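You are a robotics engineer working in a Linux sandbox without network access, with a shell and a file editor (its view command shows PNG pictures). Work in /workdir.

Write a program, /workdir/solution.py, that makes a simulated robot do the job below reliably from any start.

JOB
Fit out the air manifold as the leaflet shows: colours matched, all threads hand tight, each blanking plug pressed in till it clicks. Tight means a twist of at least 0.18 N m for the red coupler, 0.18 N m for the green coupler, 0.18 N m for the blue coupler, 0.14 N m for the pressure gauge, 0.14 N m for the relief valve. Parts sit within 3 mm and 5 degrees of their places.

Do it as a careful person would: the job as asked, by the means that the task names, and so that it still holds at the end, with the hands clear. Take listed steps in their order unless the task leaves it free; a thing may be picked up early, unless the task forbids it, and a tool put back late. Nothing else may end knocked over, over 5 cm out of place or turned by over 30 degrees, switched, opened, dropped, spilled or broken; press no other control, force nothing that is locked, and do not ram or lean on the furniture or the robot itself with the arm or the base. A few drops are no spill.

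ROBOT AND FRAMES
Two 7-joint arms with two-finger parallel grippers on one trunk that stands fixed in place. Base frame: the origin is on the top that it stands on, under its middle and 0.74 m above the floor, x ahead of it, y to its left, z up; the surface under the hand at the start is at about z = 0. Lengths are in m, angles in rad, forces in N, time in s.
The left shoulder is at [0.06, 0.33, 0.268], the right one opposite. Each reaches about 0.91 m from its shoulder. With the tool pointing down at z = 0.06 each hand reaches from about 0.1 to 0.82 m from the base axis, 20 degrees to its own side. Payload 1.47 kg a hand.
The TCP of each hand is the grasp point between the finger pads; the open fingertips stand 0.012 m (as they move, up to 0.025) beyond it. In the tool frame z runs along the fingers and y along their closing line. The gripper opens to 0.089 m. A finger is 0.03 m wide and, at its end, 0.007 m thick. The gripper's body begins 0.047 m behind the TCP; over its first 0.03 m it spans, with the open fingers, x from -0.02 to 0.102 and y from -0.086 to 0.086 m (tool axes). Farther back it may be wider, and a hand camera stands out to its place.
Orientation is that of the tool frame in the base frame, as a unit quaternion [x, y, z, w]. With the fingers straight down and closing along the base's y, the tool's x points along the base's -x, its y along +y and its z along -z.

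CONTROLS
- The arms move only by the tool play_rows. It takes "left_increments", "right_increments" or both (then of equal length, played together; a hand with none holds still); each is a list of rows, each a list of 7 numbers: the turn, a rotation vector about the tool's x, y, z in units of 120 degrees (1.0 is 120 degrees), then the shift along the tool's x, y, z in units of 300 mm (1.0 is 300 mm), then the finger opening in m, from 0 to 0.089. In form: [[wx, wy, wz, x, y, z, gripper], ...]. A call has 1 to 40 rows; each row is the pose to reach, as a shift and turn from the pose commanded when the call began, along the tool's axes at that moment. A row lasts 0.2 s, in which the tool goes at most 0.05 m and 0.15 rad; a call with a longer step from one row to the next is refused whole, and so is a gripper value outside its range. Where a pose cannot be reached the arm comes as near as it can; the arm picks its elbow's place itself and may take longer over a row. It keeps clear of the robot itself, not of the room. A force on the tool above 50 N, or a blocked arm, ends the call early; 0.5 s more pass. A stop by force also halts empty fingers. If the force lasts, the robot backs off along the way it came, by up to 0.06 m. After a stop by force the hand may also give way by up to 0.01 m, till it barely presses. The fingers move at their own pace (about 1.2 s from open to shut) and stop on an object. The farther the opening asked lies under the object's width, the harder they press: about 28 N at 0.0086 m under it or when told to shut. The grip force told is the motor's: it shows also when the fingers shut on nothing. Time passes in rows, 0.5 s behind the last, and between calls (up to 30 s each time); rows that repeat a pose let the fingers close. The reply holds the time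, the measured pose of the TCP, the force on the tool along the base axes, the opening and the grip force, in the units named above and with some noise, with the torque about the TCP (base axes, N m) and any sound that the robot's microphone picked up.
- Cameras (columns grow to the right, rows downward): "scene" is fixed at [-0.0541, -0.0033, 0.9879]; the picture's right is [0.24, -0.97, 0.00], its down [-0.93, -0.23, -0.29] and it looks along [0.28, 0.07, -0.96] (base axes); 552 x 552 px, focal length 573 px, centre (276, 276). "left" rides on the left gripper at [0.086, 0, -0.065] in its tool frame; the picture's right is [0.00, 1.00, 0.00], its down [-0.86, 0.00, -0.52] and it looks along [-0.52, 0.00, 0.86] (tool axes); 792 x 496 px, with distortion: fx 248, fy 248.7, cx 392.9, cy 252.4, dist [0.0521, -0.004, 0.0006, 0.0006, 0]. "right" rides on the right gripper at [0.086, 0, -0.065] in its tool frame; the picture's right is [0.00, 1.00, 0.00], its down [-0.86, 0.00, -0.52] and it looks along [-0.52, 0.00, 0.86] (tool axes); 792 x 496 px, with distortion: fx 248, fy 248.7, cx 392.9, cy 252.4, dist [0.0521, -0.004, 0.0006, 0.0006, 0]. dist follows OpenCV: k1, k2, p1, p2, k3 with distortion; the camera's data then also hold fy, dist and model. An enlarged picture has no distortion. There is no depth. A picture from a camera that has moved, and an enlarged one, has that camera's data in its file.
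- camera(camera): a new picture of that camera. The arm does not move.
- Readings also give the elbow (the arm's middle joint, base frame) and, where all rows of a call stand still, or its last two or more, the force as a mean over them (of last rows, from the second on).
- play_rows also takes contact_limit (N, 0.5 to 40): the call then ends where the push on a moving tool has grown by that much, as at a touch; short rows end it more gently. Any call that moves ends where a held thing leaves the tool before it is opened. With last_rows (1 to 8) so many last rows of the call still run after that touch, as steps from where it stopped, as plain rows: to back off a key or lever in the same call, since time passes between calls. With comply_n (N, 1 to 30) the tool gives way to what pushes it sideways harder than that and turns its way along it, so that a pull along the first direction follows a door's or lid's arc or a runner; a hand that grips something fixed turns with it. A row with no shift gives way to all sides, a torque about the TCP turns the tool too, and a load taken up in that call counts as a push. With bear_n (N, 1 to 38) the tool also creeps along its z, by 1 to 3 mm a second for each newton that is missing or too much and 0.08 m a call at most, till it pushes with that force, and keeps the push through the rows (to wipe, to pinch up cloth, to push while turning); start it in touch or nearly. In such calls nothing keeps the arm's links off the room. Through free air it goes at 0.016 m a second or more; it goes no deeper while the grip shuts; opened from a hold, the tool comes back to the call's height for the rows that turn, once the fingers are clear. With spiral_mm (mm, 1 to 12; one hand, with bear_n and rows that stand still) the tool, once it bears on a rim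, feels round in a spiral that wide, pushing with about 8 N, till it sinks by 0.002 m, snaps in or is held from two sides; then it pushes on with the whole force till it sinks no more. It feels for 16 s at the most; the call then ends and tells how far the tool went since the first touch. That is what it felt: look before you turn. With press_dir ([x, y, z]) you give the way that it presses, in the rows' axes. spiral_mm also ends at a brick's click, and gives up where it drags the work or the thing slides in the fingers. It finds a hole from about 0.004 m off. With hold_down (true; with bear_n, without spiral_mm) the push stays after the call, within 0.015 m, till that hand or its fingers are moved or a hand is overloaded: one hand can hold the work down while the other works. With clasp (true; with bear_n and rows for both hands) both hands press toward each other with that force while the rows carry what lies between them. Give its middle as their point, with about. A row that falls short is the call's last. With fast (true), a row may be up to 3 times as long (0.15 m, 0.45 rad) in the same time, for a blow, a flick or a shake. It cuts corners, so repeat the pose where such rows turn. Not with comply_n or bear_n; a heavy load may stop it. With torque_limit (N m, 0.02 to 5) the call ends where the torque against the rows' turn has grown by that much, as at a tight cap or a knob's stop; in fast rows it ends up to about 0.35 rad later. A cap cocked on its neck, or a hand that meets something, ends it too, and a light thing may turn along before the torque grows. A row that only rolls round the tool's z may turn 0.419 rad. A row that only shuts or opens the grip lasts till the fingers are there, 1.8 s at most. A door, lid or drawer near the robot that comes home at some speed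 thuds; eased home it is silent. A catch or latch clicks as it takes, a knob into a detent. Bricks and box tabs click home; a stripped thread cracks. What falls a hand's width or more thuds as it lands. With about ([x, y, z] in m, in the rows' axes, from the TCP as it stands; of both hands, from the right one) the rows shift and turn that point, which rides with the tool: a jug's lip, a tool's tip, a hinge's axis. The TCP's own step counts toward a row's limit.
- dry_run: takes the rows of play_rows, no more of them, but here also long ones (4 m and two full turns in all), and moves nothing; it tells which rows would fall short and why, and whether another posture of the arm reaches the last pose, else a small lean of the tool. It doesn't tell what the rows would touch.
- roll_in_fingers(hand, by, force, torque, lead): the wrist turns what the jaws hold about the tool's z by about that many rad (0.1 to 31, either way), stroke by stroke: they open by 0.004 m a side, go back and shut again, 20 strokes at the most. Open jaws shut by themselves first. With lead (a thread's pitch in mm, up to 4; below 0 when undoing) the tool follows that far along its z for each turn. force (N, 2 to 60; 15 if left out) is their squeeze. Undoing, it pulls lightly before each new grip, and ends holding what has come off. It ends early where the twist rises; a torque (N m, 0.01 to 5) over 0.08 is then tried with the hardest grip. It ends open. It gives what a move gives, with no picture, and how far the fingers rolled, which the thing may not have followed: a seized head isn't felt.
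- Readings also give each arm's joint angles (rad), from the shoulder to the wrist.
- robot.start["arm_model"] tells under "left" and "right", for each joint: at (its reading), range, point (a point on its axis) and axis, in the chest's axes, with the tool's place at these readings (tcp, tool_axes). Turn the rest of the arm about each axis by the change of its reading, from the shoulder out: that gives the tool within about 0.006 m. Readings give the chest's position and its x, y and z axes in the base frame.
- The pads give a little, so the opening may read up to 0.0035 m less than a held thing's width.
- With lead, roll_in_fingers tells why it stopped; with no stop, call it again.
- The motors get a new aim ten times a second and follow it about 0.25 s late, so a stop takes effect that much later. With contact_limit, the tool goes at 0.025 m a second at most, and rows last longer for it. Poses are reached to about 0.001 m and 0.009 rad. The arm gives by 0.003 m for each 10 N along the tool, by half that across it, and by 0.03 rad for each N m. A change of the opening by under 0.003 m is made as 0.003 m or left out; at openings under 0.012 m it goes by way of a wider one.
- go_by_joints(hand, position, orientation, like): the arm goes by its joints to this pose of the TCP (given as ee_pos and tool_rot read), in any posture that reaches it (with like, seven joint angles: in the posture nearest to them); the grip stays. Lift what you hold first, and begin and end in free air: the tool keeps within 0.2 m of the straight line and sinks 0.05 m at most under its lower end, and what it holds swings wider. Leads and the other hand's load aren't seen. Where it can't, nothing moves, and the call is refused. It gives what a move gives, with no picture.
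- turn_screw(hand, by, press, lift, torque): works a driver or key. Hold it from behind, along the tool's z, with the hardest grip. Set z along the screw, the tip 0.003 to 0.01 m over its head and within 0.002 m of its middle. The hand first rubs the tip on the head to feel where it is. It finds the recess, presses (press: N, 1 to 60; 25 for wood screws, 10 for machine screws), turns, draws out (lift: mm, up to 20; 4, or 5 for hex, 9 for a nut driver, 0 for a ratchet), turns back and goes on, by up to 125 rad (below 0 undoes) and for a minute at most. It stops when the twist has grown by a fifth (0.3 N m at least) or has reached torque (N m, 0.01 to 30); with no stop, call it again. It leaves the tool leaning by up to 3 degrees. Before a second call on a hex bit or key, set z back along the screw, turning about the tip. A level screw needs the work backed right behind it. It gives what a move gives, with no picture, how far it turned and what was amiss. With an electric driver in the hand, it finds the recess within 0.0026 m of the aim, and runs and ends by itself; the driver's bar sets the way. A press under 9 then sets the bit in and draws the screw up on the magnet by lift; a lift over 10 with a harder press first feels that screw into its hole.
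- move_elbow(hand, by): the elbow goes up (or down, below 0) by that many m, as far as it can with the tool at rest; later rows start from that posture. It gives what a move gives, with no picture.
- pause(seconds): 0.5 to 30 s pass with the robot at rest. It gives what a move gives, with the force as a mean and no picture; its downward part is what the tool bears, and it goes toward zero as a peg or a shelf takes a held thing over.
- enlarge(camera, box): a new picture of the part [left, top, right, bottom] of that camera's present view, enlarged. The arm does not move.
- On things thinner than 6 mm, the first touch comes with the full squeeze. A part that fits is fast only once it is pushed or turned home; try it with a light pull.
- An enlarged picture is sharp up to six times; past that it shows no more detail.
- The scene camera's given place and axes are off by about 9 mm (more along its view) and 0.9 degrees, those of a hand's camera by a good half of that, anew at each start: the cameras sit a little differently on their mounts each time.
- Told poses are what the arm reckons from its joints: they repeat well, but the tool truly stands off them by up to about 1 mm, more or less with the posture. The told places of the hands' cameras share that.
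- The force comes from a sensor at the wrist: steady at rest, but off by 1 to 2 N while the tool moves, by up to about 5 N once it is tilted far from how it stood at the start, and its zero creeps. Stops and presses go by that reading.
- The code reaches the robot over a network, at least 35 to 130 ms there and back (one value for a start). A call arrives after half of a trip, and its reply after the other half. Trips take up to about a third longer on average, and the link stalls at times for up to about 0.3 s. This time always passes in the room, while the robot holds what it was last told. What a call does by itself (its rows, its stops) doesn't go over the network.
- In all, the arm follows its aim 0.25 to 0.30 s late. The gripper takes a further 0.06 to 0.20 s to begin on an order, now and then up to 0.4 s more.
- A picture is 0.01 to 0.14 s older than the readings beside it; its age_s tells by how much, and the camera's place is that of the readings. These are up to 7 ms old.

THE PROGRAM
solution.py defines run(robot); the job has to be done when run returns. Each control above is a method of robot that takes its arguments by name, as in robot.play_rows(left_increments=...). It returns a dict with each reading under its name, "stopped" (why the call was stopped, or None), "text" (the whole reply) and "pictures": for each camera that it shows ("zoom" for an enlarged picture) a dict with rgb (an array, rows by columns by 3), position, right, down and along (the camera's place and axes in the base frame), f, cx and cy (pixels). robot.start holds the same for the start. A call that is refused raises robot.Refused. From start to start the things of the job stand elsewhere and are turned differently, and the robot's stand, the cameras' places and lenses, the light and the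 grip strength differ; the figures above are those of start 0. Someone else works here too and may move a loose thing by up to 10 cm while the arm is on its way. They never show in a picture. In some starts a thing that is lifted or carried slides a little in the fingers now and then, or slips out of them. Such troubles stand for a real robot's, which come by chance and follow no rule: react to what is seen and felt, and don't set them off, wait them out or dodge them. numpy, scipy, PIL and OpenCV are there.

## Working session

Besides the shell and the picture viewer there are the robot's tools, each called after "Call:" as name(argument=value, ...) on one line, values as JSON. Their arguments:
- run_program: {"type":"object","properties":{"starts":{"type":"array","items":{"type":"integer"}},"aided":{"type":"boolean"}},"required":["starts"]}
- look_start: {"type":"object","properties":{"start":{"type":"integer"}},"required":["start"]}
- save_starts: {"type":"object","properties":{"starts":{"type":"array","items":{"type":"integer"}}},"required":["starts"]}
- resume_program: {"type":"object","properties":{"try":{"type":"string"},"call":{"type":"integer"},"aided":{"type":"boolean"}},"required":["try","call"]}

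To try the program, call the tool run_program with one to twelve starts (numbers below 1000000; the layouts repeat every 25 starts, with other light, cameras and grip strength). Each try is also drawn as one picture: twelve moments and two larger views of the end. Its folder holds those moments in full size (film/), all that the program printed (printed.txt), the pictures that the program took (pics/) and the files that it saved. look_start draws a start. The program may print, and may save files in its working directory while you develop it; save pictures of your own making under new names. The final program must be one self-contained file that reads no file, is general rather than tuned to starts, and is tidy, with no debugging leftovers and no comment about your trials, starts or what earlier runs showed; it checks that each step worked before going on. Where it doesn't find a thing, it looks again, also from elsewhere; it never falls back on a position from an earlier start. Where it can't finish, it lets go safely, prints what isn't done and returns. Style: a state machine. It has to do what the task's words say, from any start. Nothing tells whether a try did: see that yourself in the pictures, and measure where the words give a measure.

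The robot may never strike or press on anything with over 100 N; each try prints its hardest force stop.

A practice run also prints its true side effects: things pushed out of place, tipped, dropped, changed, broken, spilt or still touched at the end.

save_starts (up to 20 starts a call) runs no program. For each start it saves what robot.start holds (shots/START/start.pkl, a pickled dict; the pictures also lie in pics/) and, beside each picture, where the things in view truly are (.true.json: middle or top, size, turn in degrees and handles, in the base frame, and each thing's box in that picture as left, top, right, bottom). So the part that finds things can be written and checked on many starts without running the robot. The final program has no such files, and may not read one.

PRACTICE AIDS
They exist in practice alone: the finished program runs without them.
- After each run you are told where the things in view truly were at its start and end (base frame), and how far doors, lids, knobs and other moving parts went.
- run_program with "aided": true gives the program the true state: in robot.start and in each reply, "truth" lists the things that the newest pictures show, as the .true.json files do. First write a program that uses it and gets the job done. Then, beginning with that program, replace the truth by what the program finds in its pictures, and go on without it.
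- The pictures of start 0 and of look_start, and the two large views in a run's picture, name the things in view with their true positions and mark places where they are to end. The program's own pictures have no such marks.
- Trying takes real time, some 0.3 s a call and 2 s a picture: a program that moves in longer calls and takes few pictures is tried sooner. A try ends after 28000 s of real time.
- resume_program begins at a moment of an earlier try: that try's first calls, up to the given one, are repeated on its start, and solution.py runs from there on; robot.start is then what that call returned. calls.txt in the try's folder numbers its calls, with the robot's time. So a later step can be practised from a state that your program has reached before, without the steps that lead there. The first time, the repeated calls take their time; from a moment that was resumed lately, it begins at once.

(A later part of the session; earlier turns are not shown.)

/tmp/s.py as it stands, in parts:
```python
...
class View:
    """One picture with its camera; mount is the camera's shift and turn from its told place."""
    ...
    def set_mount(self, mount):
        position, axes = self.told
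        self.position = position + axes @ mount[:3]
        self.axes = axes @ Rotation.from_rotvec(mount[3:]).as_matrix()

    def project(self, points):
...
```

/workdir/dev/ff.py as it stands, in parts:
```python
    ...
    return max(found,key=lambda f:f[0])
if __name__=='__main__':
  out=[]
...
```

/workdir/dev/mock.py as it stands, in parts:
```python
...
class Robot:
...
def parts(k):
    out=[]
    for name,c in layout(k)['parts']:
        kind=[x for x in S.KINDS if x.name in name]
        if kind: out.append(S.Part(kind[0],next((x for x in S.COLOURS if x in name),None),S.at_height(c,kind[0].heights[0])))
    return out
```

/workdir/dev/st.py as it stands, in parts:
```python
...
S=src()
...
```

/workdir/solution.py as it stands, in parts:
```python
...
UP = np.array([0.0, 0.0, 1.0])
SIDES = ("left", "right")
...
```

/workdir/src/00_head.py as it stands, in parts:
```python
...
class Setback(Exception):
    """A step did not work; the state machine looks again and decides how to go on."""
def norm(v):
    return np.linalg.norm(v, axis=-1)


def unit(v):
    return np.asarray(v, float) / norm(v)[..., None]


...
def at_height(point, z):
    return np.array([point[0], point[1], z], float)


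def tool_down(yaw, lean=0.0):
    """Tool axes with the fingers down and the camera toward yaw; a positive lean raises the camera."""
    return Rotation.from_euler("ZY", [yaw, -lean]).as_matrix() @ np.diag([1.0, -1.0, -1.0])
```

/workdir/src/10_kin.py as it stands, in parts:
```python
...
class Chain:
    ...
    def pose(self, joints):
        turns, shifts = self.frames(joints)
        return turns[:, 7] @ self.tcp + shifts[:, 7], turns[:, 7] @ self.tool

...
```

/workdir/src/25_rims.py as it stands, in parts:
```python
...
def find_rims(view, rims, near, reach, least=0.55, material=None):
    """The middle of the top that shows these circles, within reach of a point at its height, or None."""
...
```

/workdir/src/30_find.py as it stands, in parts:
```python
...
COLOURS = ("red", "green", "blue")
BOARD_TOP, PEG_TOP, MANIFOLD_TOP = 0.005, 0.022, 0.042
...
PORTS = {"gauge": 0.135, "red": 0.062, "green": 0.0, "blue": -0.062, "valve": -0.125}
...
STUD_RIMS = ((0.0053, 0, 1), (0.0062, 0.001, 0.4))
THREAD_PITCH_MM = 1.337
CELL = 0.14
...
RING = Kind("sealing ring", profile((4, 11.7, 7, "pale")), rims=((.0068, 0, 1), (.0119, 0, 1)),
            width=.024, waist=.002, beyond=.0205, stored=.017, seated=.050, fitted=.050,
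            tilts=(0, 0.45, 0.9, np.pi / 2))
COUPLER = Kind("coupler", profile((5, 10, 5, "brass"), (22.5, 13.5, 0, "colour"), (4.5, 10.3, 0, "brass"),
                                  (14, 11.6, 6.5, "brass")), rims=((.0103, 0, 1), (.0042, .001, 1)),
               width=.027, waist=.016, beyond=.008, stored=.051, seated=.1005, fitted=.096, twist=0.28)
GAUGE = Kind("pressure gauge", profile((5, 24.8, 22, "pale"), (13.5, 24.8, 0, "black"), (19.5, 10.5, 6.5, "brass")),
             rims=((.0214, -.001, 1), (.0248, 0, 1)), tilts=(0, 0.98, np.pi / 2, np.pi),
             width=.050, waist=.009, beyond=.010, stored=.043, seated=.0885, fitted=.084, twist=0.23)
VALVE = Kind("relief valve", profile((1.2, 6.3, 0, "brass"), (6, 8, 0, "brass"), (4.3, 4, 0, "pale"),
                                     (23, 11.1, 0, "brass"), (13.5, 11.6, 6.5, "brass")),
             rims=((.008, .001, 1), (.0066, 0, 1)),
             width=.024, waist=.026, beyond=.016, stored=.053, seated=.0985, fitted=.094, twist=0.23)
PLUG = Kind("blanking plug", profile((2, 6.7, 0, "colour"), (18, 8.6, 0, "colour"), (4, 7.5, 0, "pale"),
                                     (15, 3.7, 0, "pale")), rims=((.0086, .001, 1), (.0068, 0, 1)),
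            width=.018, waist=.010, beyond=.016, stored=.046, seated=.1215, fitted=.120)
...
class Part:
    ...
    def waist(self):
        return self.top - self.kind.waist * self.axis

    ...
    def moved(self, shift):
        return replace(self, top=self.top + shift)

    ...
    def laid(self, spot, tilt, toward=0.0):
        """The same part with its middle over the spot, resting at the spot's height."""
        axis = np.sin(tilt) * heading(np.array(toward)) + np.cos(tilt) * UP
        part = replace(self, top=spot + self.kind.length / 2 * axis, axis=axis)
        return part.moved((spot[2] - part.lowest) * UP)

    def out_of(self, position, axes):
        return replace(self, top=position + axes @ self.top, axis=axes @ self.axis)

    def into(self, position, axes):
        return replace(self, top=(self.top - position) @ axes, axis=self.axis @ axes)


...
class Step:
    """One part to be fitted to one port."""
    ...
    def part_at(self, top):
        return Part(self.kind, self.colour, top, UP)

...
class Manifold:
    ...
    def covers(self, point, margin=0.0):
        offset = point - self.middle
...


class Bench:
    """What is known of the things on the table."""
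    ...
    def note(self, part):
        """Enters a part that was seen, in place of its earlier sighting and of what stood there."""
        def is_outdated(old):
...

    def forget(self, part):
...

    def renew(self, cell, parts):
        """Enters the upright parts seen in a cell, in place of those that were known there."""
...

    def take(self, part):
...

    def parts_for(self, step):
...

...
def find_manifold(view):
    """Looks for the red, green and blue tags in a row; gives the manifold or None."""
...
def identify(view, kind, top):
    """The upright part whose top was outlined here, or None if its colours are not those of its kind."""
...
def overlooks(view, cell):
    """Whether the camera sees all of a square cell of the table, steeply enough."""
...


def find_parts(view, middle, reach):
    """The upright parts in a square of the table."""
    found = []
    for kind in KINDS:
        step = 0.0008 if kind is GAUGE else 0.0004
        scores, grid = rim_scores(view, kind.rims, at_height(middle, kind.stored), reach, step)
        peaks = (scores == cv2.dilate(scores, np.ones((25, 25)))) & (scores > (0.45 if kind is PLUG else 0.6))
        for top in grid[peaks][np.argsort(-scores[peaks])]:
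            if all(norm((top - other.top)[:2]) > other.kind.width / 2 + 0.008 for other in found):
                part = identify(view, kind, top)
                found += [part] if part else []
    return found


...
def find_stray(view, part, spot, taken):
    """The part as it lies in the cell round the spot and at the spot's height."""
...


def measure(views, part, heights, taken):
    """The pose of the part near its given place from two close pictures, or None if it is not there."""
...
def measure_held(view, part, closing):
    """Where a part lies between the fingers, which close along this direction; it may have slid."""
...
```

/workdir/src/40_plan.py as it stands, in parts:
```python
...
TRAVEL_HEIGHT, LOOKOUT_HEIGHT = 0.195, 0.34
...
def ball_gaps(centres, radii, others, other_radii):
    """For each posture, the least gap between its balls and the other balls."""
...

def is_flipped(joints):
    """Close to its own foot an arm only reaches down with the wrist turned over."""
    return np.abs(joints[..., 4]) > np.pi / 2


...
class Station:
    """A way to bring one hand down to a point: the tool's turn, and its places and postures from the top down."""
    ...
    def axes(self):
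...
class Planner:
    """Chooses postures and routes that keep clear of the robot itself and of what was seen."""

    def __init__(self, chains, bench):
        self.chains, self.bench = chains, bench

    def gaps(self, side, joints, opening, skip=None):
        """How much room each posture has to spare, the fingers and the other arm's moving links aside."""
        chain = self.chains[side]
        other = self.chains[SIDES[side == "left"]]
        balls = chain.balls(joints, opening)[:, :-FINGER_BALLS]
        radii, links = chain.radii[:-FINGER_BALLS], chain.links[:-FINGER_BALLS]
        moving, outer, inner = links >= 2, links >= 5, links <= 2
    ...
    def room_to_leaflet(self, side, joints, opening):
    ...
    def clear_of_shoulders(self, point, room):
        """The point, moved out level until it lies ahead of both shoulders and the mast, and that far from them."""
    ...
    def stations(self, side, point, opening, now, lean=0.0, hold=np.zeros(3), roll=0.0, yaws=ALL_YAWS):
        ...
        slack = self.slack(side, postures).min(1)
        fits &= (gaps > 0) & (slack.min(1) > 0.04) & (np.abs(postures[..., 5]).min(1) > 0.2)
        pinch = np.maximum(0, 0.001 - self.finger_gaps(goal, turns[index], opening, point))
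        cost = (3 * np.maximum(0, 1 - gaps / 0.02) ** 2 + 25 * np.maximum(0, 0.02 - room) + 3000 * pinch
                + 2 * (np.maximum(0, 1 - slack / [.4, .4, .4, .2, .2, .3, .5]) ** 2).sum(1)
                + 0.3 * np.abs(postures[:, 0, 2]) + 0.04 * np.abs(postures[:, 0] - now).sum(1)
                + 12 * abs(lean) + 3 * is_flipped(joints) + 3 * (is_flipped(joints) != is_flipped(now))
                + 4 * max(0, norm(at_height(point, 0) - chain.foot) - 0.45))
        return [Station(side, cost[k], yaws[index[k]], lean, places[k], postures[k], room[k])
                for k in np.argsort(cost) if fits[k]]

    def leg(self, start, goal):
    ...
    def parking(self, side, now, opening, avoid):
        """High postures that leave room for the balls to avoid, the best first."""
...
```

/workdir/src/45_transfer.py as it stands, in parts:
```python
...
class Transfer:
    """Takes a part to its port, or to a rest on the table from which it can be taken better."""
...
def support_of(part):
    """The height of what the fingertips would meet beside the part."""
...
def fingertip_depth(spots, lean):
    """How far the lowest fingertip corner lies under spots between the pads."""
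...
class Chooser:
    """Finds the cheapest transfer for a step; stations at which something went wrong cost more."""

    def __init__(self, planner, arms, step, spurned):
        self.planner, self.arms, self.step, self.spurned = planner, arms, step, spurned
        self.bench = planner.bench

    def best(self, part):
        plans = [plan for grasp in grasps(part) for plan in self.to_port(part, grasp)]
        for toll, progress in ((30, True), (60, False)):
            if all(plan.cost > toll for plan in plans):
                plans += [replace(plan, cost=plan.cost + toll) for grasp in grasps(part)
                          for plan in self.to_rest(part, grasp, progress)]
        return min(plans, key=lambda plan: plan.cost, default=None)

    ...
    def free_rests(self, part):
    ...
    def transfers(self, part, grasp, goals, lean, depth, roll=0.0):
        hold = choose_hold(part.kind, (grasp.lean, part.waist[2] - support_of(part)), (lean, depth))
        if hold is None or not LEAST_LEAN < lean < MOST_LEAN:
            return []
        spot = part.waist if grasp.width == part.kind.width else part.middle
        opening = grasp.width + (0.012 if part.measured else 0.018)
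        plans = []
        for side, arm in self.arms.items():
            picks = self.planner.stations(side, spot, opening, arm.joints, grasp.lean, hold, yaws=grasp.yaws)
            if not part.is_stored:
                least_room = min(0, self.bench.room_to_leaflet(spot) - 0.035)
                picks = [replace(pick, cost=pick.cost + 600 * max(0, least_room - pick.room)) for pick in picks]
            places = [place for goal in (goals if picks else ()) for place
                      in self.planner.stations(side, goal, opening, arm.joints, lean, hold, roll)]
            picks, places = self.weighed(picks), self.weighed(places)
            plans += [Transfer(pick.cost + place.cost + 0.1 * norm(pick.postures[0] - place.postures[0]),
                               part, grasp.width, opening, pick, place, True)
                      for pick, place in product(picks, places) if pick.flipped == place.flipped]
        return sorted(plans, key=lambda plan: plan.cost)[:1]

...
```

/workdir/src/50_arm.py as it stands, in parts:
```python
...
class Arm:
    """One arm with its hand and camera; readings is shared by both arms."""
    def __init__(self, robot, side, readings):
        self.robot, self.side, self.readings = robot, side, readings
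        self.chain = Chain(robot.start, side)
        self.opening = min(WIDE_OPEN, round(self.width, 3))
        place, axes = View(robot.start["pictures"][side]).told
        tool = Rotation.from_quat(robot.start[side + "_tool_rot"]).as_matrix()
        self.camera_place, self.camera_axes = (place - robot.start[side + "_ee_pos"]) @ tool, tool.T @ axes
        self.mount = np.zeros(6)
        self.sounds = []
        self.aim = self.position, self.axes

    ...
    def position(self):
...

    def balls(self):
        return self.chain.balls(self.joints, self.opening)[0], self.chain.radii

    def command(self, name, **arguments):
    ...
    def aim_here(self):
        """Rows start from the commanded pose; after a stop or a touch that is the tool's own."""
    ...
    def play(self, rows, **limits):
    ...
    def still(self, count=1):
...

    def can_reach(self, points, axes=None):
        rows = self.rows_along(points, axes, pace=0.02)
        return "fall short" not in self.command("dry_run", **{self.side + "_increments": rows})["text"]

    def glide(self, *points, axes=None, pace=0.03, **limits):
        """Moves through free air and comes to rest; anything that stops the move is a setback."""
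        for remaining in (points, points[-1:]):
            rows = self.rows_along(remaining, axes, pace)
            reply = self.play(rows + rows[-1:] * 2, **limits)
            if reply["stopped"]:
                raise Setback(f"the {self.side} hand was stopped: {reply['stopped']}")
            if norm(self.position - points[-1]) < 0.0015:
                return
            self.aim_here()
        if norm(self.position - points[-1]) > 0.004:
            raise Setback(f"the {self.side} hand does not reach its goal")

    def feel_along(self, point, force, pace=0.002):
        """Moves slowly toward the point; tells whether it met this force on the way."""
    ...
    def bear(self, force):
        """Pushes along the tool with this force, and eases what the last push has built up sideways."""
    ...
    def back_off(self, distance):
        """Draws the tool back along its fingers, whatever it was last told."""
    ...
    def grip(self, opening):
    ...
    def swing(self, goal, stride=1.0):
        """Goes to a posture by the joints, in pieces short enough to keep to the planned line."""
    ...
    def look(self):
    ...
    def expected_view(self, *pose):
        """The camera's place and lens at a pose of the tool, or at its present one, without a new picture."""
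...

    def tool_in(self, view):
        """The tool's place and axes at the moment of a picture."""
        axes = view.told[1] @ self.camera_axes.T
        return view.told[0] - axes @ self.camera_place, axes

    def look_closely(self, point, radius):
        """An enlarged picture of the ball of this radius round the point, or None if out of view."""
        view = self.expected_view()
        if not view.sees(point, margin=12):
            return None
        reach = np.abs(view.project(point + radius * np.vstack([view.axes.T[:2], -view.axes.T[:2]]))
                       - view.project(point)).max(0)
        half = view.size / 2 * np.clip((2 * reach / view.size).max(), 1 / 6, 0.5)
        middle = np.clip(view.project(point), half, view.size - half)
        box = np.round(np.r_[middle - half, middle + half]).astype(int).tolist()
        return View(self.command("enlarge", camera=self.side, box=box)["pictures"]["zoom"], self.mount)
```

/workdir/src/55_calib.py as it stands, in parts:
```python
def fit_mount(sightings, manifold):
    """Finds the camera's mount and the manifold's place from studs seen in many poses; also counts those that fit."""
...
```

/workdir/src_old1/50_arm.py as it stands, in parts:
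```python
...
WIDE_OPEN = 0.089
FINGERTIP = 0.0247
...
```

```bash
cd /workdir && python3 - <<'E'
p='src/40_plan.py'; s=open(p).read()
s=s.replace('''        self.chains, self.bench = chains, bench
''','''        self.chains, self.bench = chains, bench
        self.spurned = []
''')
s=s.replace('''        return [Station(side, cost[k], yaws[index[k]], lean, places[k], postures[k], room[k])
                for k in np.argsort(cost) if fits[k]]
''','''        stations = [Station(side, cost[k], yaws[index[k]], lean, places[k], postures[k], room[k])
                    for k in np.flatnonzero(fits)]
        for station in stations:
            station.cost += 15 * sum(map(station.is_like, self.spurned))
        return sorted(stations, key=cost_of)
''')
s=s.replace('''def is_flipped(joints):''','''def cost_of(choice):
    return choice.cost


def is_flipped(joints):''')
s=s.replace('''keep clear of the robot itself and of what was seen."""''','''keep clear of the robot itself and of what was seen.

    Stations like those in spurned, at which something went wrong, are taken last.
    """''')
open(p,'w').write(s)

p='src/45_transfer.py'; s=open(p).read()
s=s.replace('''    """Finds the cheapest transfer for a step; stations at which something went wrong cost more."""

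    def __init__(self, planner, arms, step, spurned):
        self.planner, self.arms, self.step, self.spurned = planner, arms, step, spurned
        self.bench = planner.bench
''','''    """Finds the cheapest transfer for a step."""

    def __init__(self, planner, arms, step):
        self.planner, self.bench, self.arms, self.step = planner, planner.bench, arms, step
''')
a=s.index('            picks, places = self.weighed')
s=s[:a]+'''            plans += [Transfer(pick.cost + place.cost + 0.1 * np.linalg.norm(pick.postures[0] - place.postures[0]),
                               part, grasp.width, opening, pick, place, True)
                      for pick, place in product(picks, places) if pick.flipped == place.flipped]
        return sorted(plans, key=cost_of)[:1]

    def aside(self, plan, held):
        """The transfer under way, led to a rest instead of its goal; None if the arm reaches none."""
        arm, lean = self.arms[plan.place.side], plan.place.lean
        part = held.out_of(np.zeros(3), plan.place.axes)
        height = max(part.waist[2] - part.lowest, fingertip_depth(held.waist, lean))
        places = [place for goal in self.free_rests(plan.part) for place in self.planner.stations(
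            arm.side, at_height(goal, height), plan.opening, arm.joints, lean, held.waist)
            if place.flipped == plan.place.flipped]
        return replace(plan, place=min(places, key=cost_of), to_port=False) if places else None
'''
s=s.replace('key=lambda plan: plan.cost','key=cost_of')
open(p,'w').write(s)

p='src/30_find.py'; s=open(p).read()
s=s.replace('''def find_parts(view, middle, reach):
    """The upright parts in a square of the table."""''','''def find_parts(view, cell):
    """The upright parts in a cell of the table."""''').replace('at_height(middle, kind.stored), reach, step)','at_height(cell, kind.stored), 0.52 * CELL, step)')
open(p,'w').write(s)
E
cat > src/60_job.py <<'E'


# ---------------------------------------------------------------- the job

MOST_ATTEMPTS = 20
HEIGHT_TOLERANCE = 0.0025
SEARCH_PASSES = ((0.0, 0.0), (0.5, 0.1), (0.0, -0.1))


class State(Enum):
    ORIENT = auto()
    CALIBRATE = auto()
    SURVEY = auto()
    CHOOSE = auto()
    SEARCH = auto()
    EXAMINE = auto()
    GRASP = auto()
    CARRY = auto()
    SET_DOWN = auto()
    SEAT = auto()
    APPROACH = auto()
    TIGHTEN = auto()
    LOOSEN = auto()
    PRESS = auto()
    CHECK = auto()
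    RECOVER = auto()
    FINISH = auto()
    END = auto()


@dataclass
class Hunt:
    """A search under way: its passes to come, the cells left in this one, and sightings to examine."""
    passes: list = field(default_factory=lambda: list(SEARCH_PASSES))
    depth: float = 0.0
    cells: list = field(default_factory=list)
    leads: list = field(default_factory=list)


class Job:
    """The state machine; each state is a method that gives the next state."""

    def __init__(self, robot):
        self.robot = robot
        readings = dict(robot.start)
        self.arms = {side: Arm(robot, side, readings) for side in SIDES}
        self.bench = Bench()
        self.planner = Planner({side: arm.chain for side, arm in self.arms.items()}, self.bench)
        self.steps = ([Step(RING, colour) for colour in COLOURS] + [Step(COUPLER, colour) for colour in COLOURS]
                      + [Step(GAUGE, "gauge"), Step(VALVE, "valve")] + [Step(PLUG, colour) for colour in COLOURS])
        self.step = self.plan = self.arm = self.station = self.failed = None
        self.held = self.doubtful = self.mouth = None
        self.attempts = self.misses = 0
        self.hunt, self.last_seen = Hunt(), {}

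    def run(self):
        state = State.ORIENT
        while state is not State.END:
            try:
                state = getattr(self, state.name.lower())()
            except Setback as setback:
                print(f"{self.step or state.name.lower()}: {setback}")
                self.attempts += 1
                self.failed = self.failed if state is State.RECOVER else state
                state = State.RECOVER if self.attempts <= MOST_ATTEMPTS else State.FINISH

    # ------------------------------------------------------------ getting about

    def other(self, arm):
        return self.arms[SIDES[arm.side == "left"]]

    def stations(self, points, opening=WIDE_OPEN, sides=SIDES, **options):
        stations = [station for side, point in product(sides, points)
                    for station in self.planner.stations(side, point, opening, self.arms[side].joints, **options)]
        return sorted(stations, key=cost_of)

    def follow_route(self, arm, goal):
        loaded = self.held is not None and arm is self.arm
        route = self.planner.route(arm.side, arm.joints, goal, arm.opening, self.other(arm).balls(), loaded)
        for joints in route or ():
            arm.swing(joints)
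        return route is not None

    def make_way(self, arm, *stations, gap=0.06):
        """Parks the other arm if it stands in the way of these stations."""
        idle = self.other(arm)
        tops = [arm.joints] + [station.postures[0] for station in stations]
        postures = np.vstack([self.planner.leg(*pair) for pair in zip(tops, tops[1:])]
                             + [station.postures for station in stations])
        balls = arm.chain.balls(postures, WIDE_OPEN)[:, arm.chain.links >= 3].reshape(-1, 3)
        radii = np.tile(arm.chain.radii[arm.chain.links >= 3], len(postures))
        centres, own = (values[idle.chain.links >= 3] for values in idle.balls())
        if ball_gaps(centres[None], own, balls, radii)[0] < gap:
            for joints in self.planner.parking(idle.side, idle.joints, idle.opening, (balls, radii))[:4]:
                if self.follow_route(idle, joints):
                    break

    def travel(self, station, opening=None):
        """Brings the station's arm to its top, with the fingers at this opening, and gives that arm."""
        self.station, self.arm = station, self.arms[station.side]
        if opening and opening != self.arm.opening:
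            self.arm.grip(opening)
        for gap in (0.06, 0.14):
            self.make_way(self.arm, station, gap=gap)
            if self.follow_route(self.arm, station.postures[0]):
                return self.arm
        raise Setback(f"no free way for the {station.side} arm")

    def rise(self, arm):
        """Takes a hand straight up out of the work and on to travelling height."""
        here = arm.aim[0]
        if here[2] < TRAVEL_HEIGHT - 0.005:
            top = self.planner.clear_of_shoulders(at_height(here, TRAVEL_HEIGHT), 0.165)
            arm.glide(at_height(here, min(here[2] + 0.055, TRAVEL_HEIGHT)), top, pace=0.02)

    def over_mouth(self, height):
        """Where the TCP has to be for the held part's top to stand over the port at this height."""
        return at_height(self.mouth, height) - self.station.axes @ self.held.top

    def let_go(self):
        """Opens the fingers and gives the part as it was left."""
        part = self.held.out_of(self.arm.position, self.arm.axes)
        self.held = None
        self.arm.grip(self.plan.width + 0.012)
        return part

    # ------------------------------------------------------------ looking

    def look_out_over(self, point, cells=()):
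        """Brings a hand high over the point, turned so that it sees most cells; gives its arm or None."""
        point = self.planner.clear_of_shoulders(at_height(point, LOOKOUT_HEIGHT), 0.24)

        def cost(station):
            view = self.arms[station.side].expected_view(point, station.axes)
            return station.cost - 0.7 * sum(overlooks(view, cell) for cell in cells)

        stations = self.stations([point])[:100]
        return self.travel(min(stations, key=cost), WIDE_OPEN) if stations else None

    def look_over(self, cells, depth=0.0):
        """Pictures the first cell and those near it, notes their upright parts and strikes them off the list."""
        group = [cell for cell in cells if norm(cell - cells[0]) < 1.5 * CELL]
        arm = self.look_out_over(np.mean(group, axis=0) + depth * self.bench.manifold.back, group)
        seen = [bool(arm) and overlooks(arm.expected_view(), cell) for cell in cells]
        pictures = [(cell, arm.look_closely(cell, 0.75 * CELL)) for cell in compress(cells, seen)]
        for cell, view in pictures:
            self.bench.renew(cell, find_parts(view, cell))
        cells[:] = list(compress(cells, np.logical_not(seen))) if pictures else cells[1:]
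        return pictures

    def cells_round(self, middle, rings, shift=0.0):
        """The cells of the table in so many rings round the middle, the nearest first."""
        offsets = (np.arange(-rings, rings + 1) + shift) * CELL
        cells = [at_height(middle + [x, y, 0], 0.03) for x, y in product(offsets, offsets)]
        cells = [cell for cell in cells if -0.3 < self.bench.depth(cell) < 0.36 and cell[0] > -0.06
                 and norm(cell - self.bench.manifold.middle) < 0.75]
        return sorted(cells, key=lambda cell: norm(cell - middle))

    def sight(self, rims, near, reach, **options):
        return find_rims(self.arm.look_closely(near, reach + rims[0][0] + 0.008), rims, near, reach, **options)

    def places_taken(self):
        return ([part.middle for part in self.bench.loose]
                + [self.bench.manifold.stud(step.port) for step in self.steps if step.done and step.port != self.step.port])

    def doubt(self, part):
        """Has a part examined that may not lie as was thought."""
        self.bench.forget(part)
        self.doubtful = part
        self.last_seen[part.kind, part.colour] = part.middle
        return State.EXAMINE

    def doubt_port(self):
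        return self.doubt(self.step.part_at(at_height(self.bench.manifold.stud(self.step.port), self.step.kind.seated)))

    def next_on_port(self):
        """What is to be done with the step's part, now that it stands on its port under an upright hand."""
        kind = self.step.kind
        if kind.twist:
            return State.LOOSEN if self.step.fast else State.TIGHTEN
        return State.PRESS if kind is PLUG else State.CHECK

    # ------------------------------------------------------------ states that look

    def orient(self):
        """Finds the manifold."""
        for arm in self.arms.values():
            arm.glide(at_height(arm.position, max(arm.position[2], LOOKOUT_HEIGHT)))
        for picture in self.robot.start["pictures"].values():
            self.bench.manifold = self.bench.manifold or find_manifold(View(picture))
        spots = [np.array([x, y, 0]) for x in (0.27, 0.15, 0.4) for y in (0.15, -0.15, 0.4, -0.4)]
        for spot in ([self.bench.manifold.middle] if self.bench.manifold else []) + spots:
            arm = self.look_out_over(spot)
            manifold = arm and find_manifold(arm.look())
            if manifold:
                self.bench.manifold = manifold
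                return State.CALIBRATE
        return State.CALIBRATE if self.bench.manifold else State.FINISH

    def calibrate(self):
        """Finds how the next hand's camera sits on its mount, from the bare studs."""
        arm = next((arm for arm in self.arms.values() if not arm.mount.any()), None)
        if arm is None:
            return State.SURVEY
        manifold = self.bench.manifold
        spots = [at_height(manifold.spot(along, depth), 0.11) for along, depth in product(PORTS.values(), (0, 0.05))]
        spots.sort(key=lambda spot: abs(norm(at_height(spot, 0) - arm.chain.foot) - 0.32))
        stations = self.stations(spots[:6], sides=[arm.side], roll=1.2)
        if not stations:
            raise Setback(f"the {arm.side} hand does not reach the manifold")
        self.travel(stations[0], WIDE_OPEN)
        spot = self.station.places[-1]
        ports = sorted(PORTS, key=lambda port: norm(manifold.stud(port) - spot))[:3]
        aside = 0.06 * unit(at_height(spot, 0) - arm.chain.foot) + 0.04 * UP
        sightings, mount, fitted, agreeing = [], arm.mount, manifold, 0
        for shift, turn in ((0.07 * UP, 0), (0.07 * UP, -1.1), (0, -1.1), (0, 0), (0, 1.1), (aside, 0)):
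            arm.glide(spot + shift, axes=tool_down(self.station.yaw + turn))
            reach = 0.014 if agreeing >= 5 else 0.028
            for port in ports:
                view = arm.look_closely(fitted.stud(port), reach + 0.008, mount)
                seen = find_rims(view, STUD_RIMS, fitted.stud(port), reach, material="brass")
                if seen is not None:
                    sightings.append((view, port, view.project(seen)))
            if len(sightings) >= 3:
                mount, fitted, agreeing = fit_mount(sightings, manifold)
        self.rise(arm)
        if agreeing < 10:
            raise Setback(f"the {arm.side} camera's sightings of the studs do not agree")
        arm.mount, self.bench.manifold = mount, fitted
        return State.CALIBRATE

    def survey(self):
        """Looks over the table at both ends of the manifold, where the boards lie."""
        for along in (0.3, -0.29):
            cells = self.cells_round(self.bench.manifold.spot(along, 0.06), 1)
            while cells:
                self.look_over(cells)
        return State.CHOOSE

    def search(self):
        """Looks for the step's part, outward from where it was last seen; later passes look from elsewhere."""
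        step, hunt, manifold = self.step, self.hunt, self.bench.manifold
        if self.bench.parts_for(step):
            return State.CHOOSE
        if hunt.leads:
            self.doubtful = hunt.leads.pop().part
            return State.EXAMINE
        if not hunt.cells:
            if not hunt.passes:
                return State.FINISH
            shift, hunt.depth = hunt.passes.pop(0)
            hunt.cells = self.cells_round(self.last_seen.get((step.kind, step.colour), manifold.middle), 8, shift)
        for cell, view in self.look_over(hunt.cells, hunt.depth):
            for height in (0.003, MANIFOLD_TOP)[:1 + manifold.covers(cell, CELL / 2)]:
                hunt.leads.append(find_stray(view, step.part_at(cell), at_height(cell, height), self.places_taken()))
        hunt.leads = sorted((lead for lead in hunt.leads if lead.is_good), key=lambda lead: lead.score)
        return State.SEARCH

    def examine(self):
        """Measures from two sides how the doubtful part lies, if it is there."""
        step, part, manifold = self.step, self.doubtful, self.bench.manifold
        spots = [self.planner.clear_of_shoulders(at_height(part.middle - depth * manifold.back, 0.175), 0.2)
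                 for depth in (0, 0.07)]
        stations = self.stations(spots[:1], roll=0.9)
        if not stations or stations[0].room < 0:
            stations = sorted(stations + self.stations(spots[1:], roll=0.9), key=cost_of)
        if not stations:
            return State.SEARCH
        arm, views = self.travel(stations[0], WIDE_OPEN), []
        for turn in (-0.8, 0.8):
            arm.glide(self.station.places[-1], axes=tool_down(self.station.yaw + turn))
            views.append(arm.look_closely(part.middle, 0.055))
        self.rise(arm)
        heights = [0.003] + [RING.stored - RING.length] * (part.kind is RING)
        heights += [MANIFOLD_TOP, part.kind.seated - part.kind.length] * manifold.covers(part.middle, 0.03)
        part = all(views) and measure(views, part, heights, self.places_taken())
        if not part:
            return State.SEARCH
        self.hunt = Hunt()
        if (part.tilt < 0.2 and norm((part.middle - manifold.stud(step.port))[:2]) < 0.004
                and part.top[2] < step.kind.seated + HEIGHT_TOLERANCE):
            self.bench.port_tops[step.port] = max(step.kind.seated, step.mouth)
            step.done = (step.fast or step.kind is RING) and part.top[2] < step.kind.fitted + HEIGHT_TOLERANCE
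            return State.CHOOSE if step.done else State.APPROACH
        step.fast = False
        self.bench.note(part)
        return State.CHOOSE

    # ------------------------------------------------------------ states that work

    def choose(self):
        """Takes the next step of the leaflet, and plans how its part gets to the port."""
        step = next((step for step in self.steps if not step.done), None)
        if step is not self.step:
            self.step, self.attempts, self.hunt, self.planner.spurned = step, 0, Hunt(), []
        self.attempts += 1
        if step is None or self.attempts > MOST_ATTEMPTS:
            return State.FINISH
        parts = self.bench.parts_for(step)
        if not parts:
            return State.SEARCH
        part = max(parts, key=lambda part: part.top @ self.bench.manifold.along)
        self.plan = Chooser(self.planner, self.arms, step).best(part)
        if self.plan is None:
            print(f"{step}: no hand can take the part where it seems to lie")
            return State.FINISH if part.measured else self.doubt(part)
        return State.GRASP

    def grasp(self):
        """Comes down over the part, makes sure of its place and takes it."""
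        plan, kind = self.plan, self.step.kind
        part, goal = plan.part, plan.pick.places[-1]
        self.make_way(self.arms[plan.pick.side], plan.pick, plan.place)
        arm = self.travel(plan.pick, plan.opening)
        if part.measured:
            arm.glide(*plan.pick.places[1:3], axes=plan.pick.axes, contact_limit=8)
        else:
            far = near = self.sight(kind.rims, part.top, 0.012)
            if far is not None:
                arm.glide(at_height(goal + far - part.top, far[2] + 0.044), axes=plan.pick.axes)
                near = self.sight(kind.rims, far, 0.005)
            if near is None or norm(near - far) > 0.002:
                self.rise(arm)
                return self.doubt(part)
            part, goal = part.moved(near - part.top), goal + near - part.top
            arm.glide(at_height(goal, arm.aim[0][2] - 0.004))
        grazes = part.measured and goal[2] - fingertip_depth(np.zeros(3), plan.pick.lean) < support_of(part) + 0.002
        if arm.feel_along(goal - 0.002 * grazes * UP, 5, pace=0.003):
            if arm.position[2] > goal[2] + 0.003:
                raise Setback("the fingers met something on the way down")
            arm.glide(arm.position + 0.001 * UP)
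        arm.grip(plan.width - (0.003 if kind is RING else 0.011))
        if not arm.holds(plan.width):
            raise Setback("the fingers did not close on the part")
        self.held, self.misses, self.hunt = part.into(at_height(goal, arm.position[2]), plan.pick.axes), 0, Hunt()
        self.bench.take(plan.part)
        arm.glide(arm.aim[0] + 0.02 * UP, pace=0.005)
        self.rise(arm)
        return State.CARRY

    def carry(self):
        """Brings the part over its port, and sights the port and the part in the fingers."""
        step, kind = self.step, self.step.kind
        arm = self.travel(self.plan.place)
        if not self.plan.to_port:
            return State.SET_DOWN
        self.mouth = at_height(self.bench.manifold.stud(step.port), step.mouth)
        arm.glide(self.over_mouth(step.mouth + kind.length + 0.025), axes=self.station.axes)
        seen = self.sight(COUPLER.rims if kind is PLUG else STUD_RIMS, self.mouth, 0.003, material="brass")
        self.mouth = self.mouth if seen is None else seen
        part = self.held.out_of(arm.position, arm.axes)
        found = measure_held(arm.look_closely(part.middle, 0.04), part, arm.axes[:, 1])
        if not arm.holds(self.plan.width):
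            raise Setback("the part is not in the fingers")
        slide = (found.part.top - part.top) @ arm.axes * [1, 0, 1]
        if found.score > 0.35 and norm(slide) > 0.0018:
            self.held = self.held.moved(slide)
        return State.SEAT

    def set_down(self):
        """Lowers the part onto its rest until it touches, and lets go."""
        arm, goal = self.arm, self.station.places[-1]
        arm.glide(*self.station.places[1:3], axes=self.station.axes, contact_limit=8)
        if not arm.feel_along(goal - 0.015 * UP, 3) or arm.position[2] > goal[2] + 0.015:
            raise Setback("the table is not felt under the part")
        part = self.let_go()
        self.rise(arm)
        return self.doubt(part)

    def seat(self):
        """Lowers the part onto its stud or into its coupler, feeling for the way in."""
        step, kind, arm = self.step, self.step.kind, self.arm
        goal, on_rim = self.over_mouth(kind.seated), self.over_mouth(step.mouth + kind.length)
        entered = on_rim[2] - min(0.005, 0.65 * (on_rim[2] - goal[2]))
        arm.glide(on_rim + 0.005 * UP, pace=0.01, contact_limit=8)
        arm.feel_along(goal - 0.003 * UP, 7)
        if arm.position[2] > entered:
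            reply = arm.play(arm.still(10), bear_n=10, spiral_mm=5, press_dir=(-UP @ arm.aim[1]).tolist())
            if arm.position[2] > entered + 0.002 * ("sank" in reply["text"]):
                raise Setback("the part does not go down on its port")
        self.let_go()
        self.bench.port_tops[step.port] = max(kind.seated, step.mouth)
        if not self.station.lean:
            return self.next_on_port()
        self.rise(arm)
        return State.APPROACH

    def approach(self):
        """Brings an upright, empty hand over the part that stands on its port."""
        step, kind = self.step, self.step.kind
        stud = self.bench.manifold.stud(step.port)
        reach = kind.beyond - kind.waist if kind.twist else FINGERTIP if kind is PLUG else 0.05
        stations = self.stations([at_height(stud, kind.seated + reach)], kind.width + 0.014, roll=0.5 * bool(kind.twist))
        if not stations:
            raise Setback("no hand can stand upright over the port")
        arm = self.travel(stations[0], kind.width + 0.014)
        arm.glide(at_height(stud, kind.seated + 0.05), axes=self.station.axes)
        seen = self.sight(kind.rims, at_height(stud, kind.seated), 0.003) if kind.twist else None
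        self.mouth = at_height(stud if seen is None or norm((seen - stud)[:2]) > 0.0018 else seen, step.mouth)
        return self.next_on_port()

    def roll(self, way):
        """Turns the part on its stud, in or out, until the turning ends by itself; gives the last reply."""
        kind, arm = self.step.kind, self.arm
        arm.glide(at_height(self.mouth, kind.seated - kind.waist + kind.beyond), contact_limit=8)
        for _ in range(5):
            reply = arm.command("roll_in_fingers", hand=arm.side, by=31 * way, lead=THREAD_PITCH_MM * way,
                                torque=kind.twist * (1 if way > 0 else 2))
            arm.aim_here()
            if reply["stopped"]:
                return reply
        raise Setback("the turning comes to no end")

    def tighten(self):
        """Rolls the seated part down its thread until the twist is reached."""
        reply = self.roll(1)
        if "twist" not in reply["text"]:
            raise Setback(f"the turning was stopped: {reply['stopped']}")
        self.step.fast = True
        return State.CHECK

    def loosen(self):
        """Undoes a thread that came tight too early, and sets the part on its stud anew."""
        arm = self.arm
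        self.roll(-1)
        arm.feel_along(arm.aim[0] - 0.006 * UP, 5)
        arm.grip(self.step.kind.width + 0.012)
        self.step.fast = False
        self.attempts += 2
        return State.TIGHTEN if self.attempts <= MOST_ATTEMPTS else State.FINISH

    def press(self):
        """Pushes the plug home with the closed fingertips, no harder than it takes."""
        arm = self.arm
        top = at_height(self.mouth, PLUG.seated + FINGERTIP)
        arm.glide(at_height(arm.aim[0], top[2] + 0.012), top + 0.012 * UP)
        arm.grip(0.0)
        arm.sounds.clear()
        arm.feel_along(top - 0.004 * UP, 4)
        for force in (20, 26, 32, 38, 38):
            if not arm.sounds:
                arm.bear(force)
        if not arm.sounds:
            arm.feel_along(arm.aim[0] - 0.0025 * UP, 7, pace=0.0003)
        arm.back_off(0.025)
        self.step.fast = self.step.fast or bool(arm.sounds)
        if not self.step.fast:
            raise Setback("the plug does not click")
        return State.CHECK

    def check(self):
        """Looks whether the part stands at its fitted height on its port."""
        kind, arm = self.step.kind, self.arm
        top = at_height(self.mouth, kind.fitted)
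        arm.glide(at_height(arm.aim[0], top[2] + 0.05))
        if arm.opening < 0.03:
            arm.grip(0.04)
        view = arm.look_closely(top, 0.018 + kind.width / 2)
        seen = find_rims(view, kind.rims[::-1] if kind is RING else kind.rims, top, 0.008, least=0.4)
        self.rise(arm)
        part = seen is not None and identify(view, kind, seen)
        if not part or part.colour != self.step.colour:
            return self.doubt_port()
        ray = unit(seen - view.position)
        proud = ray[2] * ((top - seen)[:2] @ ray[:2]) / (ray[:2] @ ray[:2])
        if abs(proud) > HEIGHT_TOLERANCE or abs(np.cross(unit(ray * [1, 1, 0]), top - seen)[2]) > 0.002:
            return self.doubt_port()
        self.step.done = True
        return State.CHOOSE

    # ------------------------------------------------------------ states that put things right

    def recover(self):
        """Gets the working hand clear after a setback, and decides where to take the work up again."""
        arm, failed = self.arm, self.failed
        if self.held:
            self.robot.pause(seconds=2)
            arm.grip(arm.opening)
            if not arm.holds(self.plan.width):
                part = self.let_go()
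                self.rise(arm)
                return self.doubt(part.laid(at_height(part.middle, 0), 0))
        self.planner.spurned += [self.station] if self.station else []
        if self.held:
            self.rise(arm)
            self.misses += 1
            if self.misses >= 2 or not self.plan.to_port:
                self.plan = Chooser(self.planner, self.arms, self.step).aside(self.plan, self.held) or self.plan
            return State.CARRY
        if failed in (State.GRASP, State.SEAT, State.TIGHTEN, State.LOOSEN):
            arm.grip(self.step.kind.width + 0.012 if failed is not State.GRASP else self.plan.opening)
        for arm in self.arms.values():
            self.rise(arm)
        if failed in (State.GRASP, State.SET_DOWN):
            return self.doubt(self.plan.part)
        if failed in (State.SEAT, State.APPROACH, State.TIGHTEN, State.LOOSEN, State.PRESS, State.CHECK):
            return self.doubt_port()
        return failed

    def finish(self):
        """Sets down what is held, takes the hands clear and tells what is not done."""
        try:
            if self.held:
                self.arm.feel_along(at_height(self.arm.aim[0], 0.01), 4)
                self.let_go()
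            for arm in self.arms.values():
                if arm.position[2] < TRAVEL_HEIGHT - 0.005:
                    arm.grip(max(arm.opening, min(arm.width + 0.012, WIDE_OPEN)))
                self.rise(arm)
        except Setback as setback:
            print(f"the hands are not clear: {setback}")
        for step in self.steps:
            if not step.done:
                print(f"not done: {step}")
        return State.END


def run(robot):
    Job(robot).run()
E
python3 - <<'E'
p='/workdir/src/50_arm.py'; s=open(p).read()
s=s.replace('''    def balls(self):''','''    def holds(self, width):
        return abs(self.width - width) < 0.004 and self.width > self.opening + 0.001

    def balls(self):''')
s=s.replace('''    def look_closely(self, point, radius):
        """An enlarged picture of the ball of this radius round the point, or None if out of view."""
        view = self.expected_view()
''','''    def look_closely(self, point, radius, mount=None):
        """An enlarged picture of the ball of this radius round the point, or None if out of view."""
        mount = self.mount if mount is None else mount
        view = self.expected_view()
        view.set_mount(mount)
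''').replace('''["pictures"]["zoom"], self.mount)''','''["pictures"]["zoom"], mount)''')
a=s.index('    def tool_in('); b=s.index('    def look_closely'); s=s[:a]+s[b:]
a=s.index('    def can_reach('); b=s.index('    def glide'); s=s[:a]+s[b:]
open(p,'w').write(s)
E
cd dev; cat > m1.py <<'E'
from mock import *
def ready(k):
    M=manifold(k); r=Robot(k); J=S.Job(r)
    for arm in J.arms.values(): arm.glide(S.at_height(arm.position,max(arm.position[2],S.LOOKOUT_HEIGHT)))
    J.bench.manifold=M; J.look_out_over(M.middle)
    S.Arm.look_closely=lambda *a:S.View(r.start['pictures']['left']); S.find_parts=lambda *a:[]; S.find_rims=lambda v,r,n,*a,**k:n
    S.fit_mount=lambda *a:(np.zeros(6)+1e-9,M,18); J.calibrate(); J.calibrate(); J.survey(); J.bench.loose=parts(k); return J,r
def tag(s): return f"{s.side[0]}{'F'*s.flipped}{'' if not s.lean else round(s.lean,2)}"
def carry(J):
    p=J.plan; kind=J.step.kind; arm=J.arms[p.pick.side]
    J.make_way(arm,p.pick,p.place); J.travel(p.pick,p.opening); arm.glide(*p.pick.places[1:]); J.bench.take(p.part); J.held=p.part.into(p.pick.places[-1],p.pick.axes); J.rise(arm)
    J.travel(p.place); arm.glide(*p.place.places[1:]); part=J.let_go(); J.rise(arm)
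    if not p.to_port: return part
    J.bench.port_tops[J.step.port]=max(kind.seated,J.step.mouth); J.step.done=True
    if p.place.lean: J.approach(); J.rise(J.arm)
def trial(k):
    if manifold(k) is None: return
    t0=time.time(); out=[]; r=None
    try:
        J,r=ready(k)
        while J.choose() is S.State.GRASP:
            p=J.plan; out.append(f"{tag(p.pick)}:{p.cost:.0f}"+('' if p.to_port else 'R')); part=carry(J)
            if part: J.bench.note(S.replace(part,measured=True))
            elif p.place.lean: out[-1]+=f'>{tag(J.station)}:{J.station.cost:.0f}'
    except S.Setback as e: out.append('SETBACK '+str(e))
    print(k,' '.join(out),r and f'| apart {r.minapart:.3f} calls {r.n} {time.time()-t0:.0f}s',flush=True)
if __name__=='__main__':
    for k in map(int,sys.argv[1:]): trial(k)
E
sed -i 's/S.at_height(c,kind\[0\].heights\[0\]))/S.at_height(c,kind[0].stored),S.UP)/' mock.py
OMP_NUM_THREADS=1 python3 m1.py 0 1 2 3 4 5 6 7 8 9 10 11 > /tmp/a.txt 2>&1 & OMP_NUM_THREADS=1 python3 m1.py 12 13 15 16 17 18 19 20 22 23 24 > /tmp/b.txt 2>&1; wait; cat /tmp/a.txt /tmp/b.txt
```

```text
0 l-0.13:4>l:0 l-0.24:6>l:0 l:2 l:1 r:0 r:0 l:2 l:2 l:1 r:0 r:1 | apart 0.057 calls 134 27s
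1 r-0.24:8>r:0 r:1 r:0 r:1 r:0 r:0 r:2 r:0 r:2 r:0 r:0 | apart 0.036 calls 128 26s
2 l-0.33:9>lF:7 lF:7 | apart 0.054 calls 59 8s
3 l-0.13:4>l:0 l:0 l:2 l:1 r:0 l:1 l:2 r-0.24:7>r:0 l:2 r:0 r:0 | apart 0.051 calls 133 32s
4 l:1 l:0 r:0 l:1 r:0 r:1 l:3 r-0.13:4>r:0 l:2 r:1 r:1 | apart 0.066 calls 124 31s
5 l-0.13:4>l:1 l:1 r:2 l:3 r:0 l:0 l-0.24:8>lF:7 r-0.13:4>r:0 lF:9 r:0 r:1 | apart 0.067 calls 146 27s
6 lF-0.33:21>r:0 l-0.33:15>l:0 l:2 SETBACK no free way for the left arm | apart 0.057 calls 71 12s
7 l-0.33:9>l:0 l-0.13:5>r:1 r-0.24:7>rF:6 l:1 rF:8 rF:8 l:1 rF:8 l:0 rF:9 rF:9 | apart 0.036 calls 153 33s
8 l-0.13:4>l:0 l-0.24:7>l:0 r-0.24:7>r:0 l:1 l:1 r-0.13:4>r:0 l:2 r-0.33:9>r:0 l:1 r:0 r:0 | apart 0.062 calls 142 33s
9 l-0.13:4>l:1 l-0.33:10>l:0 l:0 l-0.13:5>l:1 l:0 l:3 l-0.24:7>lF:7 r-0.13:5>r:0 r-0.13:5>r:2 r:0 r:1 | apart 0.042 calls 153 32s
10 l:1 r:1 l:4 l:1 r:0 r:1 l:3 r-0.24:7>r:0 l:2 r:1 r:1 | apart 0.053 calls 129 27s
11 l-0.33:9>l:0 l-0.24:7>l:0 r-0.13:5>r:0 l:1 r:1 l:2 l:1 r-0.33:9>r:0 l:1 r:0 r:0 | apart 0.065 calls 142 31s
12 l-0.24:7>l:0 l-0.33:10>l:0 r-0.33:9>r:0 l-0.13:4>l:0 l:2 r-0.13:5>r:0 l:1 rF-0.13:18>l:0 l:0 l:1 l:1 | apart 0.062 calls 156 30s
13 l-0.13:4>l:0 l-0.33:9>l:0 r-0.24:7>r:0 r:2 r:1 r:1 l:2 r-0.13:4>r:0 l:0 r:0 r:1 | apart 0.045 calls 149 26s
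15 l:1 l-0.13:5>l:0 r-0.33:9>r:0 l:1 l:3 r-0.13:4>r:0 l:2 r-0.33:9>r:0 l:1 r:0 r:0 | apart 0.061 calls 139 28s
16 l:1 r:2 l:1 l:1 r:0 r:1 l:3 l:2 l:2 r:1 r:2 | apart 0.051 calls 131 31s
17 l-0.24:7>l:0 l-0.24:6>l:0 r-0.13:4>r:0 l:1 r:0 r:1 l:1 r:1 l:1 r:1 r:2 | apart 0.096 calls 137 27s
18 l:1 l-0.13:4>l:0 l:1 l:0 r:0 r:1 l:3 r-0.24:6>r:0 l:1 r:1 r:1 | apart 0.055 calls 130 29s
19 l-0.33:9>lF:7 lF:7 r-0.24:9>r:1 lF:8 l-0.13:11>lF:6 r:2 lF:8 r:1 lF:7 l-0.13:10>l:1 l:1 | apart 0.040 calls 159 32s
20 l-0.13:4>l:1 l:1 l:2 l:2 l:1 r-0.33:9>r:0 l-0.24:7>lF:7 rF-0.33:22>r:3 lF:9 r:1 r-0.13:5>r:0 | apart 0.062 calls 161 30s
22 l-0.33:9>l:0 l-0.33:9>l:0 r:1 l-0.13:4>l:0 r:1 r:1 l:1 r:2 l:0 r:2 r:2 | apart 0.083 calls 135 33s
23 l:2 l-0.24:7>l:0 l:1 l:1 r:0 l:2 l:2 r-0.24:7>r:0 l:1 r:1 r:0 | apart 0.041 calls 140 27s
24 r:1 l:4 | apart 0.029 calls 53 11s
```

```bash
cd /workdir/dev; cat > t4.py <<'E'
from m1 import *
print([len(parts(k)) for k in range(25)])
J,r=ready(int(sys.argv[1]))
fr=J.follow_route
def f(arm,goal):
    ok=fr(arm,goal); print('  route',arm.side,goal,arm.chain.pose(goal)[0][0],ok,'' if ok else {s:(a.position,a.joints) for s,a in J.arms.items()}); return ok
J.follow_route=f
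while J.choose() is S.State.GRASP:
    print(J.step,tag(J.plan.pick)); carry(J)
E
OMP_NUM_THREADS=1 python3 t4.py 6 2>&1 | cut -c1-300 | grep -v '^ *File\|^    ' | (head -1; tail -9)
```

```text
[11, 11, 10, 11, 11, 11, 11, 11, 11, 11, 11, 11, 11, 11, 11, 11, 11, 11, 11, 11, 11, 11, 11, 11, 10]
```

```bash
cd /workdir/dev; OMP_NUM_THREADS=1 python3 t4.py 6 > /tmp/a.txt 2>&1; grep -v '^ *File\|^    ' /tmp/a.txt | tail -11 | cut -c1-330
```

```text
  route left [ 1.295 -0.903 -0.47   2.749 -0.232  1.557  0.458] [0.176 0.213 0.195] True 
  route left [ 1.247  0.093 -0.072  1.998  0.116  1.365  0.295] [ 0.195 -0.06   0.195] True 
  route left [ 1.238 -0.15  -0.     2.304  0.     0.988  0.19 ] [ 0.195 -0.06   0.195] True 
sealing ring on the blue port l
  route right [-0.02  -0.614  0.     2.324  0.     1.431  1.184] [ 0.36  -0.336  0.32 ] True 
  route right [-0.02  -0.614  0.     2.324  0.     1.431  1.184] [ 0.36  -0.336  0.32 ] True 
  route left [ 0.824  0.792  0.713  1.152 -0.496  1.363  1.062] [ 0.27  -0.287  0.195] False {'left': (array([ 0.195, -0.06 ,  0.195]), array([ 1.238, -0.15 , -0.   ,  2.304,  0.   ,  0.988,  0.19 ])), 'right': (array([ 0.36 , -0.336,  0.32 ]), array([-0.02 , -0.614,  0.   ,  2.324,  0.   ,  1.431,  1.184]))}
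  route right [-0.02  -0.614  0.     2.324  0.     1.431  1.184] [ 0.36  -0.336  0.32 ] True 
  route left [ 0.824  0.792  0.713  1.152 -0.496  1.363  1.062] [ 0.27  -0.287  0.195] False {'left': (array([ 0.195, -0.06 ,  0.195]), array([ 1.238, -0.15 , -0.   ,  2.304,  0.   ,  0.988,  0.19 ])), 'right': (array([ 0.36 , -0.336,  0.32 ]), array([-0.02 , -0.614,  0.   ,  2.324,  0.   ,  1.431,  1.184]))}
Traceback (most recent call last):
sol.Setback: no free way for the left arm
```

```bash
cd /workdir/dev; cat >> t4.py <<'E'
E
cat > t6.py <<'E'
from m1 import *
J,r=ready(6)
try:
    while J.choose() is S.State.GRASP: carry(J)
except S.Setback:
    arm,idle=J.arms['left'],J.arms['right']; st=J.plan.pick
    vias=J.planner.vias('right',{False}); pos=idle.chain.pose(vias)[0]; o=idle.chain.links>=2
    b=arm.chain.balls(st.postures,.089)[:,arm.chain.links>=3].reshape(-1,3); rad=np.tile(arm.chain.radii[arm.chain.links>=3],len(st.postures))
    ap=S.ball_gaps(idle.chain.balls(vias,.089)[:,o],idle.chain.radii[o],b,rad)
    for v,p,a,g,l in zip(vias,pos,ap,J.planner.gaps('right',vias,.089),J.planner.room_to_leaflet('right',vias,.089)):
        if p[2]>.3 and p[2]<.35 and -1.8<v[0]<.5: print(v[:4],p,round(a,3),round(g,3),round(l,3))
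    print(S.ball_gaps(arm.chain.balls(st.postures,.042),arm.chain.radii,*idle.balls()), st.postures[0], st.yaw)
E
OMP_NUM_THREADS=1 python3 t6.py
```

```text
[-1.67  -0.907  0.     2.48 ] [ 0.038 -0.549  0.32 ] 0.032 0.051 0.375
[-1.34  -0.907  0.     2.48 ] [ 0.11  -0.544  0.32 ] 0.04 0.058 0.318
[-1.01  -0.907  0.     2.48 ] [ 0.177 -0.516  0.32 ] 0.044 0.064 0.269
[-0.68  -0.907  0.     2.48 ] [ 0.231 -0.468  0.32 ] 0.055 0.107 0.233
[-0.35  -0.907  0.     2.48 ] [ 0.267 -0.405  0.32 ] 0.001 0.128 0.197
[-0.02  -0.907  0.     2.48 ] [ 0.28  -0.334  0.32 ] -0.041 0.128 0.182
[ 0.31  -0.907  0.     2.48 ] [ 0.27  -0.263  0.32 ] -0.057 0.128 0.194
[-1.67  -0.614  0.     2.324] [ 0.03  -0.629  0.32 ] 0.034 0.117 0.382
[-1.34  -0.614  0.     2.324] [ 0.129 -0.622  0.32 ] 0.041 0.131 0.303
[-1.01  -0.614  0.     2.324] [ 0.22  -0.584  0.32 ] 0.044 0.134 0.234
[-0.68  -0.614  0.     2.324] [ 0.293 -0.519  0.32 ] 0.055 0.148 0.183
[-0.35  -0.614  0.     2.324] [ 0.342 -0.433  0.32 ] 0.053 0.148 0.136
[-0.02  -0.614  0.     2.324] [ 0.36  -0.336  0.32 ] 0.011 0.148 0.117
[ 0.31  -0.614  0.     2.324] [ 0.346 -0.238  0.32 ] -0.044 0.148 0.132
[0.016 0.013 0.029 0.046] [ 0.824  0.792  0.713  1.152 -0.496  1.363  1.062] -0.418879020478641
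```

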